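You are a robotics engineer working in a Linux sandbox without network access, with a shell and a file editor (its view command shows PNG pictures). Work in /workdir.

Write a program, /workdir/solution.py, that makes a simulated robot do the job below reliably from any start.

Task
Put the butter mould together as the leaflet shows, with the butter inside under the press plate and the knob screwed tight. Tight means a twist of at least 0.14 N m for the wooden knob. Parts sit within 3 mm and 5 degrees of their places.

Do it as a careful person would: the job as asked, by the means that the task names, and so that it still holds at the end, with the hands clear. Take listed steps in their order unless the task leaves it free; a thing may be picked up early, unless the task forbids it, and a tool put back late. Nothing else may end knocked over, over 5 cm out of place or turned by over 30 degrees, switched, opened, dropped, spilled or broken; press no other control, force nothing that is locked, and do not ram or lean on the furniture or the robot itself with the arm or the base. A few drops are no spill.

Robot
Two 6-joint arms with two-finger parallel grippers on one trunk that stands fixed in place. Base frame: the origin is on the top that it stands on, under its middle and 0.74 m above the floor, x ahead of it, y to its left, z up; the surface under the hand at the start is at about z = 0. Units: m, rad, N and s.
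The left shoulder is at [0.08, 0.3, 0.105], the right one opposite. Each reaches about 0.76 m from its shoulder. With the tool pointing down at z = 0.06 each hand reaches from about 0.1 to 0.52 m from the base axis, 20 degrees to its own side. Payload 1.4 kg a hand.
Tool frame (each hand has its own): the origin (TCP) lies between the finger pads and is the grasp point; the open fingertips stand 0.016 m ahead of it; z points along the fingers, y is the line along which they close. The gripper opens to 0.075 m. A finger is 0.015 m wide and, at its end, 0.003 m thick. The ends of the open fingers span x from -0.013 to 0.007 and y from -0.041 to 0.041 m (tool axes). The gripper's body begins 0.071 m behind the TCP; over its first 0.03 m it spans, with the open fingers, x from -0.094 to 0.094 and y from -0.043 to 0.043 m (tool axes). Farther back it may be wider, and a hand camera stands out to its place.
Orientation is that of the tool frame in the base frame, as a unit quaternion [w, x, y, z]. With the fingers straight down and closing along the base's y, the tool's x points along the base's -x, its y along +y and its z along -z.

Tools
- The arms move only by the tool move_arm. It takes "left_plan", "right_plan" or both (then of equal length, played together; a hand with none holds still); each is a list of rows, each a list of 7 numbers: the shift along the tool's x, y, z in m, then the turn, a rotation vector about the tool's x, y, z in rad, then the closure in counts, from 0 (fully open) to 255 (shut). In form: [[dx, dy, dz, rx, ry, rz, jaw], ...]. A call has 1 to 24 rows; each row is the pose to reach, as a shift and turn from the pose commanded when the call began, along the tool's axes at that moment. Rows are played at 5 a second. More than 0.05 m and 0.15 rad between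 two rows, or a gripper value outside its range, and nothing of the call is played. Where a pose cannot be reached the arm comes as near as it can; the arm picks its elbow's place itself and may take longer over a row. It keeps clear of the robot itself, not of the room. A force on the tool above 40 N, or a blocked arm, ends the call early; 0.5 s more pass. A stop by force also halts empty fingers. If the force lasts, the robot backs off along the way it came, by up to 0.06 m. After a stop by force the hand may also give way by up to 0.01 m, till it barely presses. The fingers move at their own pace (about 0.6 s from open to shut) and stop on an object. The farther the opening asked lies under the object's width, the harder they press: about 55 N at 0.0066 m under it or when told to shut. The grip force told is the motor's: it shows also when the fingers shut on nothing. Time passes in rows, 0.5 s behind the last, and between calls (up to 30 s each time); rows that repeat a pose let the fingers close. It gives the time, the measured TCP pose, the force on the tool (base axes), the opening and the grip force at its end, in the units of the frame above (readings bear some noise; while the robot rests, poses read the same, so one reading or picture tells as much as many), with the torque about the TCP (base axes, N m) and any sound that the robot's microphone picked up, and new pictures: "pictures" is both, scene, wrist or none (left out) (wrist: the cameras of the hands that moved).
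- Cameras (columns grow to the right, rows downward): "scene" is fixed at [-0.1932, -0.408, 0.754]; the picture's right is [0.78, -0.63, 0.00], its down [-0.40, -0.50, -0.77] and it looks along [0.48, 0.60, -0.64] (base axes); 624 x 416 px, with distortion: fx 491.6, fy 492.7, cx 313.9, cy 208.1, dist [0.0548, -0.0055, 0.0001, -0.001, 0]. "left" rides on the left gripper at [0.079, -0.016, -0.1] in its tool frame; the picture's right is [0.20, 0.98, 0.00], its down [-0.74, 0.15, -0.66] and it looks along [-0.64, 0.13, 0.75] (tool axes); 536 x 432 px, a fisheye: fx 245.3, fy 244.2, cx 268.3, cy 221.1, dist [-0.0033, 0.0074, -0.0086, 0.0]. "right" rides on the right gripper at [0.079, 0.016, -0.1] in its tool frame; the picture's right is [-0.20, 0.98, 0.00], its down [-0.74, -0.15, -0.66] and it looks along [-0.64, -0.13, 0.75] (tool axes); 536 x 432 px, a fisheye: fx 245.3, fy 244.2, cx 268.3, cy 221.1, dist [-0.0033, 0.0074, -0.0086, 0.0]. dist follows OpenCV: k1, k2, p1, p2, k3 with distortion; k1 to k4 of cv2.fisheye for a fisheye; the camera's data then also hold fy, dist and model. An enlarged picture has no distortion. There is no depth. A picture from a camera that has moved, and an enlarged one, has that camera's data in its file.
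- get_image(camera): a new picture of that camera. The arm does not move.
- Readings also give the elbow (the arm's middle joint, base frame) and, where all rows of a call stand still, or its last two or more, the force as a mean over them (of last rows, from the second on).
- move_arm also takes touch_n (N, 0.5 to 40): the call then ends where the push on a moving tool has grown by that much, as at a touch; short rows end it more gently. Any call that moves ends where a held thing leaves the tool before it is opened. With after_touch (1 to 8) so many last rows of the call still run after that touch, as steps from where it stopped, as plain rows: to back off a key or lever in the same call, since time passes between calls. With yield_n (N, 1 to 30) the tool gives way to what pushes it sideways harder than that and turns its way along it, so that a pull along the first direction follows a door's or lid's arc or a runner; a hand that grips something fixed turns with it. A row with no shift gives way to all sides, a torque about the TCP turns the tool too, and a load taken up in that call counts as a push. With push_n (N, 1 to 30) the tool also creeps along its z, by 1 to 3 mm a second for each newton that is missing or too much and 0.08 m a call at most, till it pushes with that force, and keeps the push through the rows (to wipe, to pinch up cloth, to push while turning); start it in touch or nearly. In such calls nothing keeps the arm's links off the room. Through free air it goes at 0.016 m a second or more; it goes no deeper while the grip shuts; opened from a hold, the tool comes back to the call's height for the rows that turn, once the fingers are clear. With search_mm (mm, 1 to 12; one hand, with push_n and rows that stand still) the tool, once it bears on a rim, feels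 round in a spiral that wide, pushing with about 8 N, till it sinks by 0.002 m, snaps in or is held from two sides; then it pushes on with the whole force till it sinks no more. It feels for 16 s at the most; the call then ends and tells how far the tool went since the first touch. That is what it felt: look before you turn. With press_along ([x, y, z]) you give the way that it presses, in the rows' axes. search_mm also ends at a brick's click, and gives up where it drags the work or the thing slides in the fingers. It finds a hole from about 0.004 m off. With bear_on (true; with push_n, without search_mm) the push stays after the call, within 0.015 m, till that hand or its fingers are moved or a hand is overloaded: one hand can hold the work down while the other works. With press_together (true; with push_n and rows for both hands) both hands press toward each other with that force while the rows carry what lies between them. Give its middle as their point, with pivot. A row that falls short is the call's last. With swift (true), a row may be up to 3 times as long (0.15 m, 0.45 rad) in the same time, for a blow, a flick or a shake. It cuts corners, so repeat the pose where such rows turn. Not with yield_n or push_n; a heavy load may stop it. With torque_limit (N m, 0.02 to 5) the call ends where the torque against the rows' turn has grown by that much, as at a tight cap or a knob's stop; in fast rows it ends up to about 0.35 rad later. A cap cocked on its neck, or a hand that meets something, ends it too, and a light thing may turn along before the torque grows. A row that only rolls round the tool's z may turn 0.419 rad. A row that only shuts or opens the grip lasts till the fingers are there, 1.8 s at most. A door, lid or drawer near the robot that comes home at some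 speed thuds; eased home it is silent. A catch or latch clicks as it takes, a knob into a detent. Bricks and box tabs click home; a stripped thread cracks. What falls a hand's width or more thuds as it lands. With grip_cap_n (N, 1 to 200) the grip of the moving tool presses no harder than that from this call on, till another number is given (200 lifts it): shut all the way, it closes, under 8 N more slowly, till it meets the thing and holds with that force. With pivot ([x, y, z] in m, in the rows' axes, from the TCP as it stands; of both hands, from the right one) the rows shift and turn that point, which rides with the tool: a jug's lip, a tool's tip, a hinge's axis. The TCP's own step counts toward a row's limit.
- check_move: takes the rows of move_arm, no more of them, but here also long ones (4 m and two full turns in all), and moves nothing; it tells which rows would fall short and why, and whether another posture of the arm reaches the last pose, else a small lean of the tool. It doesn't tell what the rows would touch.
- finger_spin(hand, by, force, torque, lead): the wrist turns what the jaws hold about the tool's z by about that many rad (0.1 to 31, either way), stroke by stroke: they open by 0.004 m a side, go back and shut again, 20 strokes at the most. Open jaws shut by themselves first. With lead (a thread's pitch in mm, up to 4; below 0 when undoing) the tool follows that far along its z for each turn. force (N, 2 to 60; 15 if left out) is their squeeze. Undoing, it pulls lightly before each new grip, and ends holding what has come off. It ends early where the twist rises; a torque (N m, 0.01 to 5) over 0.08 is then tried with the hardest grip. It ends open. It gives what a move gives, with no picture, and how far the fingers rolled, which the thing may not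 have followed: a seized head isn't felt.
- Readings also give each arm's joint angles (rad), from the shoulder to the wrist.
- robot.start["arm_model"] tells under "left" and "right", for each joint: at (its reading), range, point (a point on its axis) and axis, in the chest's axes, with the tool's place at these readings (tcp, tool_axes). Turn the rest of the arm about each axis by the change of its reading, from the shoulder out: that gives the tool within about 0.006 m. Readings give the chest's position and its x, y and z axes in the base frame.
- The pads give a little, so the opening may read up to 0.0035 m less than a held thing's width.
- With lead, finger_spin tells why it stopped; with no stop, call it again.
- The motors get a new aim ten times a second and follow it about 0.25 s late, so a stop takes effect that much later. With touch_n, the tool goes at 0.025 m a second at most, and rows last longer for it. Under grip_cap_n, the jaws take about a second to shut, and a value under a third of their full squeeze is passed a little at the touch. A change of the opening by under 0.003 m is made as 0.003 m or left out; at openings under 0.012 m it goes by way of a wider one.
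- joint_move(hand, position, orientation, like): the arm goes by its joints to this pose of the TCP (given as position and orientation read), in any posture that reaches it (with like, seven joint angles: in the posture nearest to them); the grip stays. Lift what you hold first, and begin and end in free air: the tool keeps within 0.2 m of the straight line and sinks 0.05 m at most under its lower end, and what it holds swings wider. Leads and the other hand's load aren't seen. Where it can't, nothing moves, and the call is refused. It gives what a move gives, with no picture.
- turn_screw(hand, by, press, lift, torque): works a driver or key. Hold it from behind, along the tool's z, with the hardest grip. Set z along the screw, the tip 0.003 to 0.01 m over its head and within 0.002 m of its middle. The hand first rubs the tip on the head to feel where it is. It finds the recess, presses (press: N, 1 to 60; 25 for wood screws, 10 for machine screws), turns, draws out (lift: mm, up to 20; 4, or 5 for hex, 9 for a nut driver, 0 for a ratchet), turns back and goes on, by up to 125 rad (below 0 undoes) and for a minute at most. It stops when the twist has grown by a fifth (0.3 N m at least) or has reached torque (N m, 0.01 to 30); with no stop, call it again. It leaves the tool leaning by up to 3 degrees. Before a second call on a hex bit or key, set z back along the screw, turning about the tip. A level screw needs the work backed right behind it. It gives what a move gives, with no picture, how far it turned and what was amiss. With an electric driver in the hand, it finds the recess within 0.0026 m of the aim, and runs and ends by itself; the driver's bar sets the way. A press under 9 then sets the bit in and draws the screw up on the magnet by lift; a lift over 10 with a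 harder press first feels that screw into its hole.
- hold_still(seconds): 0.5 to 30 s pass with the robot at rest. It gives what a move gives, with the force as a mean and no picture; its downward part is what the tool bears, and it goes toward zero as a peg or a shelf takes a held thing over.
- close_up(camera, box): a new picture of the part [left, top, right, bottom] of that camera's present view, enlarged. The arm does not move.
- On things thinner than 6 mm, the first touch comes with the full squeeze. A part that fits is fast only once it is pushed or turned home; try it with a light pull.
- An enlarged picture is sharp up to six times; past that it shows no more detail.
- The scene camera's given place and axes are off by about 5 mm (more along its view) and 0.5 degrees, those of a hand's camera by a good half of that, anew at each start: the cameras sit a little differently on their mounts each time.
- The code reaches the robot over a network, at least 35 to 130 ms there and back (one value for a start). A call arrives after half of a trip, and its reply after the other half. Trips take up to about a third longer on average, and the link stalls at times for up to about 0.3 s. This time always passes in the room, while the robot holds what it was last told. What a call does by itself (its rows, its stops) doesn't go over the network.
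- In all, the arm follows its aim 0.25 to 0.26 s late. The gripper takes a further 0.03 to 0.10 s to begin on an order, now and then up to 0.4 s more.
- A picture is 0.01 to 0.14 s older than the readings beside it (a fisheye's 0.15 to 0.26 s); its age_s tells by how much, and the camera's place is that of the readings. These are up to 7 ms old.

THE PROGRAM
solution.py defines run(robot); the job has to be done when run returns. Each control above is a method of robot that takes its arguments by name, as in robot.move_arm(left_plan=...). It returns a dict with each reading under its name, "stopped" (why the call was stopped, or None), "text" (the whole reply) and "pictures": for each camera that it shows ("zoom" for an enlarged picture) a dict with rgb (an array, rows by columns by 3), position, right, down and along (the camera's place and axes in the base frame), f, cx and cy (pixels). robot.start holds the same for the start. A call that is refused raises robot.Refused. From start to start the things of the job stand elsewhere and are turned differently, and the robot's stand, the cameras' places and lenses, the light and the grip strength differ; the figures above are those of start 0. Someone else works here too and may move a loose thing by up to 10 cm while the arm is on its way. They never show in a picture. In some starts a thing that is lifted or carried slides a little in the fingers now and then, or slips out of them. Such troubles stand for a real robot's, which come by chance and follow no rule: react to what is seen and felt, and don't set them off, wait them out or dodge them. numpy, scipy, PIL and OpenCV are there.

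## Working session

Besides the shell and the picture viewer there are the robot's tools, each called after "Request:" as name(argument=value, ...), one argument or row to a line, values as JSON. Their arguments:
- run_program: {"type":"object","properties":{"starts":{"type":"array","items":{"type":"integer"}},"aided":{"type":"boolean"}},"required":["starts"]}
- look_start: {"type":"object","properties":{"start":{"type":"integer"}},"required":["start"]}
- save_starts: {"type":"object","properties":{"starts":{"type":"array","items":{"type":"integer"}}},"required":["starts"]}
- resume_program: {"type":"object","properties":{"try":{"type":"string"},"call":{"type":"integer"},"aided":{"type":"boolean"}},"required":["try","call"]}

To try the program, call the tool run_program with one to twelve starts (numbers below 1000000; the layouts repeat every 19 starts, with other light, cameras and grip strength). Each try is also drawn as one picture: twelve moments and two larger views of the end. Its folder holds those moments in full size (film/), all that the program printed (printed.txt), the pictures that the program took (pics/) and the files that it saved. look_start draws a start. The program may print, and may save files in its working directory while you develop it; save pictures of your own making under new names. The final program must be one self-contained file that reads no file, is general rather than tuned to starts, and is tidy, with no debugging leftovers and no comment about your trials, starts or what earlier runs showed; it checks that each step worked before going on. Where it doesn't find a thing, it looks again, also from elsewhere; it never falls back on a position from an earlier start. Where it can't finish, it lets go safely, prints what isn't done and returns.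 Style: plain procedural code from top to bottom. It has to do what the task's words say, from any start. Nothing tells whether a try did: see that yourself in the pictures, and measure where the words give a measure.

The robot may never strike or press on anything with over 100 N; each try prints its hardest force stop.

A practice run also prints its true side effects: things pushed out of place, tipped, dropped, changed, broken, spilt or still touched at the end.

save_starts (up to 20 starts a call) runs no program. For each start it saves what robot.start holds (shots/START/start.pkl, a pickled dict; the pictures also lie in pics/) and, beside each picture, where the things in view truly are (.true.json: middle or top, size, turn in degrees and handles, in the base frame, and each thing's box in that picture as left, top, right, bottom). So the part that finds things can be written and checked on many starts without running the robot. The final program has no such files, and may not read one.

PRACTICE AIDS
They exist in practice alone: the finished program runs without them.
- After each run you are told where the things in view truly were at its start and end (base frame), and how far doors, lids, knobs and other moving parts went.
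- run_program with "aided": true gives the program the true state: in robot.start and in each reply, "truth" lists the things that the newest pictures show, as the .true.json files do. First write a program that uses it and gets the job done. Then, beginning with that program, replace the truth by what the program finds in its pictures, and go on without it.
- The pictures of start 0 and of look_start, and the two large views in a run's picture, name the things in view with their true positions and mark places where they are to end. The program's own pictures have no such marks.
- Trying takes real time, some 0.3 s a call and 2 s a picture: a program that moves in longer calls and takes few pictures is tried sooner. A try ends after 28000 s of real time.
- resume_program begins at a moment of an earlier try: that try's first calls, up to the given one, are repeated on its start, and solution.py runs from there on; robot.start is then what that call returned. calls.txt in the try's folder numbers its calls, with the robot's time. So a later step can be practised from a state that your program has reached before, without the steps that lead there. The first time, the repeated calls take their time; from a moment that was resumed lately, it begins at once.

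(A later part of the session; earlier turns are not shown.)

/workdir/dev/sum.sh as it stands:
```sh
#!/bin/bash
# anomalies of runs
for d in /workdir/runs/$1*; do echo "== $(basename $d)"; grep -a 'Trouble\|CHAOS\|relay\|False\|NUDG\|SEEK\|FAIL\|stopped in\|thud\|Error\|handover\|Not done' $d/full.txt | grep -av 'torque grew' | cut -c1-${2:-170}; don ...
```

Request:
run_program(
  starts=[80,81,82,83,84,85,86,87,88,89,90,91],
)

```text
start 80: the program ran to its end; ended at 974 s after 450 calls; force stops 0; side effects: none; picture: runs/078_start80/film.png
truly, at the start (base frame, m): mould base middle [0.227, -0.047, 0.011], turned -173.0 degrees; mould side middle [0.184, 0.187, 0.045], turned 78.0 degrees; mould end middle [0.414, 0.203, 0.04], turned -65.0 degrees; mould clamp middle [0.335, -0.283, 0.02], turned -13.0 degrees; mould side middle [0.242, 0.175, 0.045], turned 78.0 degrees; mould end middle [0.439, 0.149, 0.04], turned -65.0 degrees; mould clamp middle [0.477, 0.02, 0.02], turned 27.0 degrees; butter block middle [0.459, -0.212, 0.029], turned -86.0 degrees; press plate middle [0.208, -0.364, 0.016], turned -137.0 degrees; wooden knob middle [0.555, -0.293, 0.019], turned 172.0 degrees; butter dish middle [0.459, -0.212, 0.005], turned -86.0 degrees; end holder middle [0.427, 0.176, 0.012], turned -65.0 degrees; side holder middle [0.213, 0.181, 0.012], turned -102.0 degrees; leaflet middle [0.672, 0.049, 0.133], turned -91.0 degrees; scrubbing brush middle [0.71, 0.473, 0.042], turned -96.0 degrees
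truly, at the end (base frame, m): mould base middle [0.226, -0.047, 0.011], turned -173.0 degrees; mould side middle [0.23, -0.082, 0.047], turned 7.0 degrees; mould end middle [0.292, -0.039, 0.052], turned -173.0 degrees; mould clamp middle [0.141, -0.058, 0.072], turned 7.0 degrees; mould side middle [0.222, -0.013, 0.047], turned -173.0 degrees; mould end middle [0.16, -0.056, 0.052], turned -173.0 degrees; mould clamp middle [0.311, -0.037, 0.072], turned 7.0 degrees; butter block middle [0.226, -0.048, 0.047], turned -173.0 degrees; press plate middle [0.226, -0.048, 0.088], turned -174.0 degrees; wooden knob middle [0.226, -0.048, 0.111], turned -139.0 degrees; side holder middle [0.213, 0.181, 0.012], turned -102.0 degrees; end holder middle [0.426, 0.177, 0.012], turned -66.0 degrees; butter dish middle [0.459, -0.212, 0.005], turned -86.0 degrees
The mould is together and the knob is tight.

start 81: the program ran to its end; ended at 752 s after 382 calls; force stops 0; side effects: none; picture: runs/078_start81/film.png
truly, at the start (base frame, m): mould base middle [0.277, 0.307, 0.011], turned -157.0 degrees; mould side middle [0.193, 0.583, 0.045], turned 116.0 degrees; mould end middle [0.402, 0.558, 0.04], turned -55.0 degrees; mould clamp middle [0.164, 0.116, 0.02], turned 78.0 degrees; mould side middle [0.247, 0.609, 0.045], turned 116.0 degrees; mould end middle [0.436, 0.509, 0.04], turned -55.0 degrees; mould clamp middle [0.315, 0.109, 0.02], turned 128.0 degrees; butter block middle [0.45, 0.036, 0.029], turned -91.0 degrees; press plate middle [0.139, -0.089, 0.016], turned 15.0 degrees; wooden knob middle [0.324, -0.098, 0.019], turned 43.0 degrees; leaflet middle [0.639, 0.325, 0.133], turned -93.0 degrees; end holder middle [0.419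, 0.534, 0.012], turned -55.0 degrees; butter dish middle [0.45, 0.036, 0.005], turned -91.0 degrees; side holder middle [0.22, 0.596, 0.012], turned -64.0 degrees
truly, at the end (base frame, m): mould base middle [0.276, 0.307, 0.011], turned -157.0 degrees; mould side middle [0.263, 0.34, 0.047], turned -158.0 degrees; mould end middle [0.215, 0.281, 0.052], turned -157.0 degrees; mould clamp middle [0.355, 0.34, 0.072], turned 22.0 degrees; mould side middle [0.29, 0.275, 0.047], turned 22.0 degrees; mould end middle [0.338, 0.333, 0.052], turned -158.0 degrees; mould clamp middle [0.197, 0.275, 0.072], turned 22.0 degrees; press plate middle [0.278, 0.307, 0.088], turned 22.0 degrees; wooden knob middle [0.278, 0.307, 0.111], turned -144.0 degrees; side holder middle [0.22, 0.596, 0.012], turned -64.0 degrees; end holder middle [0.419, 0.534, 0.012], turned -55.0 degrees
The mould is together and the knob is tight.

start 82: the program ran to its end; ended at 856 s after 453 calls; force stops 0; side effects: none; picture: runs/078_start82/film.png
truly, at the start (base frame, m): mould base middle [0.239, 0.212, 0.011], turned 81.0 degrees; mould side middle [0.167, 0.479, 0.045], turned 106.0 degrees; mould end middle [0.447, 0.378, 0.04], turned -115.0 degrees; mould clamp middle [0.336, -0.039, 0.02], turned -163.0 degrees; mould side middle [0.225, 0.495, 0.045], turned 106.0 degrees; mould end middle [0.422, 0.323, 0.04], turned -115.0 degrees; mould clamp middle [0.455, -0.149, 0.02], turned 48.0 degrees; butter block middle [0.482, 0.026, 0.029], turned -88.0 degrees; press plate middle [0.222, -0.027, 0.016], turned -118.0 degrees; wooden knob middle [0.38, 0.121, 0.019], turned 100.0 degrees; end holder middle [0.434, 0.35, 0.012], turned -115.0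 degrees; leaflet middle [0.66, 0.227, 0.133], turned -91.0 degrees; side holder middle [0.196, 0.487, 0.012], turned -74.0 degrees; butter dish middle [0.482, 0.026, 0.005], turned -88.0 degrees
truly, at the end (base frame, m): mould base middle [0.239, 0.212, 0.011], turned 81.0 degrees; mould side middle [0.204, 0.217, 0.047], turned -99.0 degrees; mould end middle [0.228, 0.146, 0.052], turned -99.0 degrees; mould clamp middle [0.225, 0.128, 0.072], turned -99.0 degrees; mould side middle [0.273, 0.206, 0.047], turned 81.0 degrees; mould end middle [0.249, 0.278, 0.052], turned -99.0 degrees; mould clamp middle [0.252, 0.296, 0.072], turned 81.0 degrees; butter block middle [0.239, 0.211, 0.047], turned -99.0 degrees; press plate middle [0.239, 0.212, 0.088], turned -100.0 degrees; wooden knob middle [0.239, 0.212, 0.111], turned -158.0 degrees; side holder middle [0.196, 0.487, 0.012], turned -74.0 degrees; end holder middle [0.435, 0.351, 0.012], turned -114.0 degrees
The mould is together and the knob is tight.

start 83: the program ran to its end; ended at 823 s after 413 calls; force stops 0; side effects: none; picture: runs/078_start83/film.png
truly, at the start (base frame, m): mould base middle [0.356, 0.331, 0.011], turned 3.0 degrees; mould side middle [0.227, 0.528, 0.045], turned 117.0 degrees; mould end middle [0.449, 0.529, 0.04], turned -58.0 degrees; mould clamp middle [0.337, -0.133, 0.02], turned -51.0 degrees; mould side middle [0.281, 0.556, 0.045], turned 117.0 degrees; mould end middle [0.48, 0.478, 0.04], turned -58.0 degrees; mould clamp middle [0.327, 0.171, 0.02], turned -86.0 degrees; butter block middle [0.472, 0.057, 0.029], turned -85.0 degrees; press plate middle [0.327, -0.014, 0.016], turned -16.0 degrees; wooden knob middle [0.342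, 0.063, 0.019], turned -174.0 degrees; side holder middle [0.254, 0.542, 0.012], turned -63.0 degrees; end holder middle [0.465, 0.503, 0.012], turned -58.0 degrees; butter dish middle [0.472, 0.057, 0.005], turned -85.0 degrees
truly, at the end (base frame, m): mould base middle [0.356, 0.331, 0.011], turned 3.0 degrees; mould side middle [0.358, 0.296, 0.047], turned 3.0 degrees; mould end middle [0.423, 0.333, 0.052], turned 3.0 degrees; mould clamp middle [0.271, 0.327, 0.072], turned -177.0 degrees; mould side middle [0.355, 0.366, 0.047], turned -177.0 degrees; mould end middle [0.29, 0.328, 0.052], turned 2.0 degrees; mould clamp middle [0.442, 0.334, 0.072], turned 2.0 degrees; press plate middle [0.356, 0.33, 0.088], turned 2.0 degrees; wooden knob middle [0.356, 0.33, 0.111], turned -129.0 degrees; side holder middle [0.254, 0.542, 0.012], turned -63.0 degrees; end holder middle [0.465, 0.503, 0.012], turned -58.0 degrees
The mould is together and the knob is tight.

start 84: the program ran to its end; ended at 815 s after 415 calls; force stops 0; side effects: none; picture: runs/078_start84/film.png
truly, at the start (base frame, m): mould base middle [0.287, 0.02, 0.011], turned -179.0 degrees; mould side middle [0.205, 0.26, 0.045], turned 84.0 degrees; mould end middle [0.468, 0.196, 0.04], turned -79.0 degrees; mould clamp middle [0.326, -0.144, 0.02], turned 9.0 degrees; mould side middle [0.265, 0.253, 0.045], turned 84.0 degrees; mould end middle [0.48, 0.137, 0.04], turned -79.0 degrees; mould clamp middle [0.2, -0.349, 0.02], turned 141.0 degrees; butter block middle [0.469, -0.229, 0.029], turned -85.0 degrees; press plate middle [0.445, -0.411, 0.016], turned -34.0 degrees; wooden knob middle [0.272, -0.218, 0.019], turned 131.0 degrees; butter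 dish middle [0.469, -0.229, 0.005], turned -85.0 degrees; end holder middle [0.474, 0.167, 0.012], turned -79.0 degrees; side holder middle [0.235, 0.257, 0.012], turned -96.0 degrees; leaflet middle [0.65, -0.05, 0.133], turned -92.0 degrees; scrubbing brush middle [0.71, 0.473, 0.042], turned -96.0 degrees
truly, at the end (base frame, m): mould base middle [0.287, 0.019, 0.011], turned -179.0 degrees; mould side middle [0.287, -0.016, 0.047], turned 1.0 degrees; mould end middle [0.354, 0.021, 0.052], turned -179.0 degrees; mould clamp middle [0.201, 0.018, 0.072], turned 1.0 degrees; mould side middle [0.286, 0.054, 0.047], turned -179.0 degrees; mould end middle [0.22, 0.018, 0.052], turned -179.0 degrees; mould clamp middle [0.372, 0.021, 0.072], turned -179.0 degrees; press plate middle [0.286, 0.019, 0.088], turned 1.0 degrees; wooden knob middle [0.286, 0.019, 0.111], turned 180.0 degrees; side holder middle [0.235, 0.257, 0.012], turned -96.0 degrees; butter dish middle [0.469, -0.229, 0.005], turned -85.0 degrees; end holder middle [0.474, 0.167, 0.012], turned -79.0 degrees
The mould is together and the knob is tight.

start 85: the program ran to its end; ended at 847 s after 422 calls; force stops 0; side effects: none; picture: runs/078_start85/film.png
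truly, at the start (base frame, m): mould base middle [0.324, 0.031, 0.011], turned 82.0 degrees; mould side middle [0.217, 0.332, 0.045], turned 72.0 degrees; mould end middle [0.486, 0.261, 0.04], turned -90.0 degrees; mould clamp middle [0.256, -0.185, 0.02], turned -37.0 degrees; mould side middle [0.274, 0.313, 0.045], turned 72.0 degrees; mould end middle [0.485, 0.201, 0.04], turned -90.0 degrees; mould clamp middle [0.455, -0.034, 0.02], turned -174.0 degrees; butter block middle [0.418, -0.208, 0.029], turned -103.0 degrees; press plate middle [0.298, -0.361, 0.016], turned -12.0 degrees; wooden knob middle [0.413, -0.392, 0.019], turned 143.0 degrees; butter dish middle [0.418, -0.208, 0.005], turned -103.0 degrees; end holder middle [0.486, 0.231, 0.012], turned -90.0 degrees; side holder middle [0.245, 0.322, 0.012], turned -108.0 degrees; leaflet middle [0.623, -0.07, 0.133], turned -95.0 degrees; scrubbing brush middle [0.71, 0.473, 0.042], turned -96.0 degrees
truly, at the end (base frame, m): mould base middle [0.324, 0.031, 0.011], turned 81.0 degrees; mould side middle [0.359, 0.026, 0.047], turned 81.0 degrees; mould end middle [0.314, -0.035, 0.052], turned -99.0 degrees; mould clamp middle [0.337, 0.116, 0.072], turned -99.0 degrees; mould side middle [0.29, 0.037, 0.047], turned -99.0 degrees; mould end middle [0.335, 0.097, 0.052], turned -99.0 degrees; mould clamp middle [0.311, -0.053, 0.072], turned -99.0 degrees; butter block middle [0.325, 0.03, 0.047], turned -98.0 degrees; press plate middle [0.324, 0.032, 0.088], turned 80.0 degrees; wooden knob middle [0.324, 0.032, 0.111], turned -138.0 degrees; side holder middle [0.245, 0.322, 0.012], turned -108.0 degrees; butter dish middle [0.418, -0.208, 0.005], turned -103.0 degrees; end holder middle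 [0.486, 0.231, 0.012], turned -91.0 degrees
The mould is together and the knob is tight.

start 86: the program ran to its end; ended at 783 s after 394 calls; force stops 0; side effects: none; picture: runs/078_start86/film.png
truly, at the start (base frame, m): mould base middle [0.266, 0.067, 0.011], turned 14.0 degrees; mould side middle [0.25, 0.369, 0.045], turned 63.0 degrees; mould end middle [0.484, 0.37, 0.04], turned -86.0 degrees; mould clamp middle [0.149, -0.099, 0.02], turned -109.0 degrees; mould side middle [0.303, 0.342, 0.045], turned 63.0 degrees; mould end middle [0.487, 0.31, 0.04], turned -86.0 degrees; mould clamp middle [0.439, -0.298, 0.02], turned 78.0 degrees; butter block middle [0.384, -0.13, 0.029], turned -88.0 degrees; press plate middle [0.234, -0.313, 0.016], turned -18.0 degrees; wooden knob middle [0.176, -0.198, 0.019], turned -140.0 degrees; end holder middle [0.485, 0.34, 0.012], turned -86.0 degrees; side holder middle [0.277, 0.355, 0.012], turned -117.0 degrees; butter dish middle [0.384, -0.13, 0.005], turned -88.0 degrees; leaflet middle [0.662, 0.102, 0.133], turned -87.0 degrees; scrubbing brush middle [0.71, 0.573, 0.042], turned -96.0 degrees
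truly, at the end (base frame, m): mould base middle [0.266, 0.067, 0.011], turned 14.0 degrees; mould side middle [0.258, 0.101, 0.047], turned -166.0 degrees; mould end middle [0.331, 0.083, 0.052], turned -166.0 degrees; mould clamp middle [0.183, 0.047, 0.072], turned -166.0 degrees; mould side middle [0.275, 0.033, 0.047], turned 14.0 degrees; mould end middle [0.201, 0.051, 0.052], turned -166.0 degrees; mould clamp middle [0.35, 0.087, 0.072], turned -166.0 degrees; press plate middle [0.267, 0.066, 0.088], turned 14.0 degrees; wooden knob middle [0.267, 0.066, 0.111], turned -169.0 degrees; side holder middle [0.277, 0.355, 0.012], turned -117.0 degrees; end holder middle [0.485, 0.34, 0.012], turned -86.0 degrees; butter dish middle [0.384, -0.13, 0.005], turned -88.0 degrees
The mould is together and the knob is tight.

start 87: the program ran to its end; ended at 843 s after 443 calls; force stops 0; side effects: none; picture: runs/078_start87/film.png
truly, at the start (base frame, m): mould base middle [0.224, 0.227, 0.011], turned -108.0 degrees; mould side middle [0.229, 0.582, 0.045], turned 77.0 degrees; mould end middle [0.423, 0.473, 0.04], turned -52.0 degrees; mould clamp middle [0.424, 0.263, 0.02], turned -87.0 degrees; mould side middle [0.288, 0.568, 0.045], turned 77.0 degrees; mould end middle [0.46, 0.426, 0.04], turned -52.0 degrees; mould clamp middle [0.214, -0.072, 0.02], turned 177.0 degrees; butter block middle [0.418, 0.019, 0.029], turned -93.0 degrees; press plate middle [0.326, -0.144, 0.016], turned 19.0 degrees; wooden knob middle [0.449, -0.15, 0.019], turned -153.0 degrees; end holder middle [0.442, 0.449, 0.012], turned -52.0 degrees; leaflet middle [0.635, 0.223, 0.133], turned -90.0 degrees; butter dish middle [0.418, 0.019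, 0.005], turned -93.0 degrees; side holder middle [0.258, 0.575, 0.012], turned -103.0 degrees
truly, at the end (base frame, m): mould base middle [0.224, 0.227, 0.011], turned -108.0 degrees; mould side middle [0.191, 0.238, 0.047], turned -108.0 degrees; mould end middle [0.245, 0.29, 0.052], turned -108.0 degrees; mould clamp middle [0.251, 0.308, 0.072], turned -108.0 degrees; mould side middle [0.257, 0.216, 0.047], turned 72.0 degrees; mould end middle [0.203, 0.164, 0.052], turned -108.0 degrees; mould clamp middle [0.197, 0.146, 0.072], turned -108.0 degrees; butter block middle [0.224, 0.226, 0.047], turned -108.0 degrees; press plate middle [0.224, 0.227, 0.088], turned 71.0 degrees; wooden knob middle [0.224, 0.227, 0.111], turned -89.0 degrees; side holder middle [0.258, 0.575, 0.012], turned -103.0 degrees; end holder middle [0.442, 0.449, 0.012], turned -52.0 degrees
The mould is together and the knob is tight.

start 88: the program ran to its end; ended at 835 s after 414 calls; force stops 0; side effects: none; picture: runs/078_start88/film.png
truly, at the start (base frame, m): mould base middle [0.302, 0.15, 0.011], turned -17.0 degrees; mould side middle [0.209, 0.387, 0.045], turned 116.0 degrees; mould end middle [0.448, 0.383, 0.04], turned -124.0 degrees; mould clamp middle [0.238, -0.182, 0.02], turned -126.0 degrees; mould side middle [0.263, 0.413, 0.045], turned 116.0 degrees; mould end middle [0.415, 0.334, 0.04], turned -124.0 degrees; mould clamp middle [0.352, -0.345, 0.02], turned 33.0 degrees; butter block middle [0.437, -0.082, 0.029], turned -63.0 degrees; press plate middle [0.472, -0.365, 0.016], turned -133.0 degrees; wooden knob middle [0.296, -0.047, 0.019], turned -130.0 degrees; side holder middle [0.236, 0.4, 0.012], turned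 -64.0 degrees; butter dish middle [0.437, -0.082, 0.005], turned -63.0 degrees; end holder middle [0.431, 0.359, 0.012], turned -124.0 degrees
truly, at the end (base frame, m): mould base middle [0.302, 0.15, 0.011], turned -17.0 degrees; mould side middle [0.292, 0.117, 0.047], turned -17.0 degrees; mould end middle [0.239, 0.17, 0.052], turned 163.0 degrees; mould clamp middle [0.221, 0.176, 0.072], turned -17.0 degrees; mould side middle [0.313, 0.184, 0.047], turned 163.0 degrees; mould end middle [0.366, 0.13, 0.052], turned 163.0 degrees; mould clamp middle [0.384, 0.125, 0.072], turned 163.0 degrees; press plate middle [0.302, 0.151, 0.088], turned -17.0 degrees; wooden knob middle [0.302, 0.151, 0.111], turned 61.0 degrees; side holder middle [0.236, 0.4, 0.012], turned -64.0 degrees; end holder middle [0.431, 0.359, 0.012], turned -124.0 degrees
The mould is together and the knob is tight.

start 89: the program ran to its end; ended at 801 s after 395 calls; force stops 0; side effects: none; picture: runs/078_start89/film.png
truly, at the start (base frame, m): mould base middle [0.197, 0.01, 0.011], turned -96.0 degrees; mould side middle [0.264, 0.329, 0.045], turned 86.0 degrees; mould end middle [0.439, 0.272, 0.04], turned -81.0 degrees; mould clamp middle [0.245, -0.244, 0.02], turned 116.0 degrees; mould side middle [0.324, 0.325, 0.045], turned 86.0 degrees; mould end middle [0.449, 0.213, 0.04], turned -81.0 degrees; mould clamp middle [0.394, 0.006, 0.02], turned 78.0 degrees; butter block middle [0.432, -0.218, 0.029], turned -83.0 degrees; press plate middle [0.369, -0.408, 0.016], turned -125.0 degrees; wooden knob middle [0.523, -0.343, 0.019], turned 69.0 degrees; end holder middle [0.444, 0.243, 0.012], turned -81.0 degrees; butter dish middle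 [0.432, -0.218, 0.005], turned -83.0 degrees; side holder middle [0.294, 0.327, 0.012], turned -94.0 degrees; scrubbing brush middle [0.71, 0.473, 0.042], turned -96.0 degrees; leaflet middle [0.659, 0.009, 0.133], turned -88.0 degrees
truly, at the end (base frame, m): mould base middle [0.197, 0.01, 0.011], turned -96.0 degrees; mould side middle [0.232, 0.006, 0.047], turned 83.0 degrees; mould end middle [0.19, -0.055, 0.052], turned -97.0 degrees; mould clamp middle [0.187, -0.074, 0.072], turned 83.0 degrees; mould side middle [0.162, 0.014, 0.047], turned -97.0 degrees; mould end middle [0.205, 0.077, 0.052], turned -97.0 degrees; mould clamp middle [0.207, 0.095, 0.072], turned 83.0 degrees; press plate middle [0.197, 0.011, 0.088], turned -97.0 degrees; wooden knob middle [0.197, 0.011, 0.111], turned -8.0 degrees; side holder middle [0.294, 0.327, 0.012], turned -94.0 degrees; end holder middle [0.444, 0.243, 0.012], turned -81.0 degrees; butter dish middle [0.432, -0.218, 0.005], turned -83.0 degrees
The mould is together and the knob is tight.

start 90: the program ran to its end; ended at 796 s after 408 calls; force stops 0; side effects: none; picture: runs/078_start90/film.png
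truly, at the start (base frame, m): mould base middle [0.236, 0.087, 0.011], turned -176.0 degrees; mould side middle [0.223, 0.303, 0.045], turned 121.0 degrees; mould end middle [0.441, 0.257, 0.04], turned -79.0 degrees; mould clamp middle [0.485, 0.053, 0.02], turned -170.0 degrees; mould side middle [0.274, 0.333, 0.045], turned 121.0 degrees; mould end middle [0.453, 0.198, 0.04], turned -79.0 degrees; mould clamp middle [0.181, -0.14, 0.02], turned -82.0 degrees; butter block middle [0.47, -0.11, 0.029], turned -90.0 degrees; press plate middle [0.376, -0.323, 0.016], turned -40.0 degrees; wooden knob middle [0.622, -0.159, 0.019], turned -86.0 degrees; end holder middle [0.447, 0.228, 0.012], turned -79.0 degrees; side holder middle [0.248, 0.318, 0.012], turned -59.0 degrees; butter dish middle [0.47, -0.11, 0.005], turned -90.0 degrees; leaflet middle [0.664, 0.13, 0.133], turned -84.0 degrees; scrubbing brush middle [0.71, 0.573, 0.042], turned -96.0 degrees
truly, at the end (base frame, m): mould base middle [0.236, 0.087, 0.011], turned -176.0 degrees; mould side middle [0.238, 0.052, 0.047], turned 3.0 degrees; mould end middle [0.303, 0.091, 0.052], turned -176.0 degrees; mould clamp middle [0.151, 0.082, 0.072], turned -177.0 degrees; mould side middle [0.234, 0.122, 0.047], turned -177.0 degrees; mould end middle [0.169, 0.083, 0.052], turned -176.0 degrees; mould clamp middle [0.321, 0.093, 0.072], turned 3.0 degrees; press plate middle [0.236, 0.087, 0.088], turned 4.0 degrees; wooden knob middle [0.236, 0.087, 0.111], turned -32.0 degrees; side holder middle [0.248, 0.318, 0.012], turned -59.0 degrees; end holder middle [0.447, 0.228, 0.012], turned -79.0 degrees
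The mould is together and the knob is tight.

start 91: the program ran to its end; ended at 837 s after 445 calls; force stops 0; side effects: none; picture: runs/078_start91/film.png
truly, at the start (base frame, m): mould base middle [0.255, 0.279, 0.011], turned -18.0 degrees; mould side middle [0.302, 0.549, 0.045], turned 97.0 degrees; mould end middle [0.471, 0.397, 0.04], turned -55.0 degrees; mould clamp middle [0.347, 0.122, 0.02], turned 70.0 degrees; mould side middle [0.362, 0.557, 0.045], turned 97.0 degrees; mould end middle [0.505, 0.348, 0.04], turned -55.0 degrees; mould clamp middle [0.335, 0.047, 0.02], turned -112.0 degrees; butter block middle [0.474, 0.012, 0.029], turned -93.0 degrees; press plate middle [0.436, -0.186, 0.016], turned 77.0 degrees; wooden knob middle [0.241, -0.126, 0.019], turned 15.0 degrees; end holder middle [0.488, 0.372, 0.012], turned -55.0 degrees; leaflet middle [0.674, 0.249, 0.133], turned -89.0 degrees; side holder middle [0.332, 0.553, 0.012], turned -83.0 degrees; butter dish middle [0.474, 0.012, 0.005], turned -93.0 degrees
truly, at the end (base frame, m): mould base middle [0.255, 0.279, 0.011], turned -18.0 degrees; mould side middle [0.265, 0.312, 0.047], turned 162.0 degrees; mould end middle [0.191, 0.299, 0.052], turned -18.0 degrees; mould clamp middle [0.336, 0.253, 0.072], turned 162.0 degrees; mould side middle [0.244, 0.246, 0.047], turned -18.0 degrees; mould end middle [0.318, 0.259, 0.052], turned -18.0 degrees; mould clamp middle [0.173, 0.305, 0.072], turned -18.0 degrees; press plate middle [0.254, 0.279, 0.088], turned -18.0 degrees; wooden knob middle [0.254, 0.279, 0.111], turned -21.0 degrees; side holder middle [0.331, 0.552, 0.012], turned -83.0 degrees; end holder middle [0.488, 0.372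, 0.012], turned -55.0 degrees
The mould is together and the knob is tight.
```

```bash
cd /workdir && grep -n "nudge =" solution.py && dev/sum.sh 078 | head -80; for s in 80 81 82 83 84 85 86 87 88 89 90 91; do echo "=== $s"; awk '/^pick butter/{p=1} /^pick plate/{p=0} p' runs/078_start$s/full.txt | cut -c1-220 | grep -a 'miss\|INSPECT' | awk '{n++; l2=l1; l1=$0} END{print n-1, l2, "|", l1}'; done
```

```text
1684:        nudge = (world.mould.pose @ place)[:3, :3] @ np.clip(-0.7 * miss, -MM, MM)
== 078_start80
   [call 74 move_arm: stopped in row 4 (left hand): the held thing left the tool; the commanded pose is now the measured one | []]
Trouble: the side slipped out of the fingers.
SEEK side 3 0.52 (0.55) [180.7 183.4  11.2] [-0.  0.  1.] None
SEEK side 3 0.58 (0.59) [180.1 183.5  10.4] [-0.  0.  1.] None
TRIAL clamp False 5.6 [-1.3  2.3  5.5 -0.4 -0.1  0.3] []
TRIAL clamp False 5.6 [-1.3  2.4  5.4 -0.4 -0.1 -0. ] []
TRIAL clamp False 5.9 [-1.2  3.5  5.7 -0.3 -0.1  0.3] []
== 078_start81
== 078_start82
TRIAL side False 10.6 [-12.9  -0.3   4.9   0.8   3.2  -0.1] []
pick clamp right pitch 0.0 width 0.014 relay
   [call 255 move_arm: stopped in row 2 (right hand): the held thing left the tool; the commanded pose is now the measured one | []]
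== 078_start83
pick clamp right pitch 0.0 width 0.014 relay
== 078_start84
TRIAL clamp False 6.7 [-0.2  1.5  6.2 -0.5 -0.4 -0. ] []
   [call 247 move_arm: stopped in row 2 (right hand): the held thing left the tool; the commanded pose is now the measured one | []]
== 078_start85
TRIAL clamp False 8.3 [ 1.7  4.7  6.6  1.1 -1.7 -0.1] []
== 078_start86
   [call 228 move_arm: stopped in row 2 (right hand): the held thing left the tool; the commanded pose is now the measured one | []]
== 078_start87
TRIAL clamp False 5.9 [ 1.1 -2.2  5.9 -0.   0.  -0.2] []
TRIAL plate False 6.9 [-2.2 -0.1  5.3  0.6 -1.3  0.3] []
TRIAL knob False 12.4 [ 3.5  3.4 12.1  0.1 -1.   0.5] []
TRIAL knob False 12.2 [ 2.2  2.2 12.1 -0.1 -0.5  0.3] []
== 078_start88
pick plate right pitch 0.0 width 0.054 relay
== 078_start89
== 078_start90
== 078_start91
TRIAL clamp False 6.4 [ 1.5 -2.4  6.   1.  -0.3  0. ] []
pick plate right pitch 0.0 width 0.054 relay
=== 80
1   miss [0.2 0.1 0. ] | INSPECT butter 0.45 213 2.6 [ 0.1 -0.1  2.3  0.2  0.2  0.2] []
=== 81
1   miss [0.6 0.2 0. ] | INSPECT butter 0.54 202 1.8 [ 0.2  1.1  1.3 -0.1  0.4 -0.3] []
=== 82
8   miss [ 0.4 -0.1  0. ] | INSPECT butter 0.55 185 2.8 [ 0.1 -1.   1.9  0.1  0.9 -0.1] []
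=== 83
1   miss [-0.5  0.4  0. ] | INSPECT butter 0.51 167 2.4 [ 0.1  1.2  2.2 -0.1 -0.1 -0.2] []
=== 84
2   miss [0.4 0.5 0. ] | INSPECT butter 0.67 199 0.4 [ 0.  -0.   0.4  0.  -0.1 -0.1] []
=== 85
6   miss [0.4 0.5 0. ] | INSPECT butter 0.59 181 2.9 [-0.1  0.1  2.3  0.  -0.6  0.4] []
=== 86
2   miss [0.6 0.1 0. ] | INSPECT butter 0.66 198 2.6 [-0.   0.4  2.   0.  -0.6  0.2] []
=== 87
4   miss [ 0.1 -0.1  0. ] | INSPECT butter 0.49 210 1.9 [ 0.1  0.5  1.7 -0.1  0.1 -0. ] []
=== 88
1   miss [-0.4  0.2  0. ] | INSPECT butter 0.49 148 1.9 [-0.   0.   1.6  0.2  0.2 -0. ] []
=== 89
4   miss [-0.6  0.   0. ] | INSPECT butter 0.54 211 2.5 [-0.1 -0.1  1.7 -0.  -0.8  0.1] []
=== 90
4   miss [0.4 0.4 0. ] | INSPECT butter 0.22 210 2.7 [ 0.2  2.   1.9 -0.2  0.7 -0. ] []
=== 91
7   miss [0.3 0.3 0. ] | INSPECT butter 0.58 187 1.5 [-0.  -0.5  0.8 -0.1 -0.6  0.3] []
```

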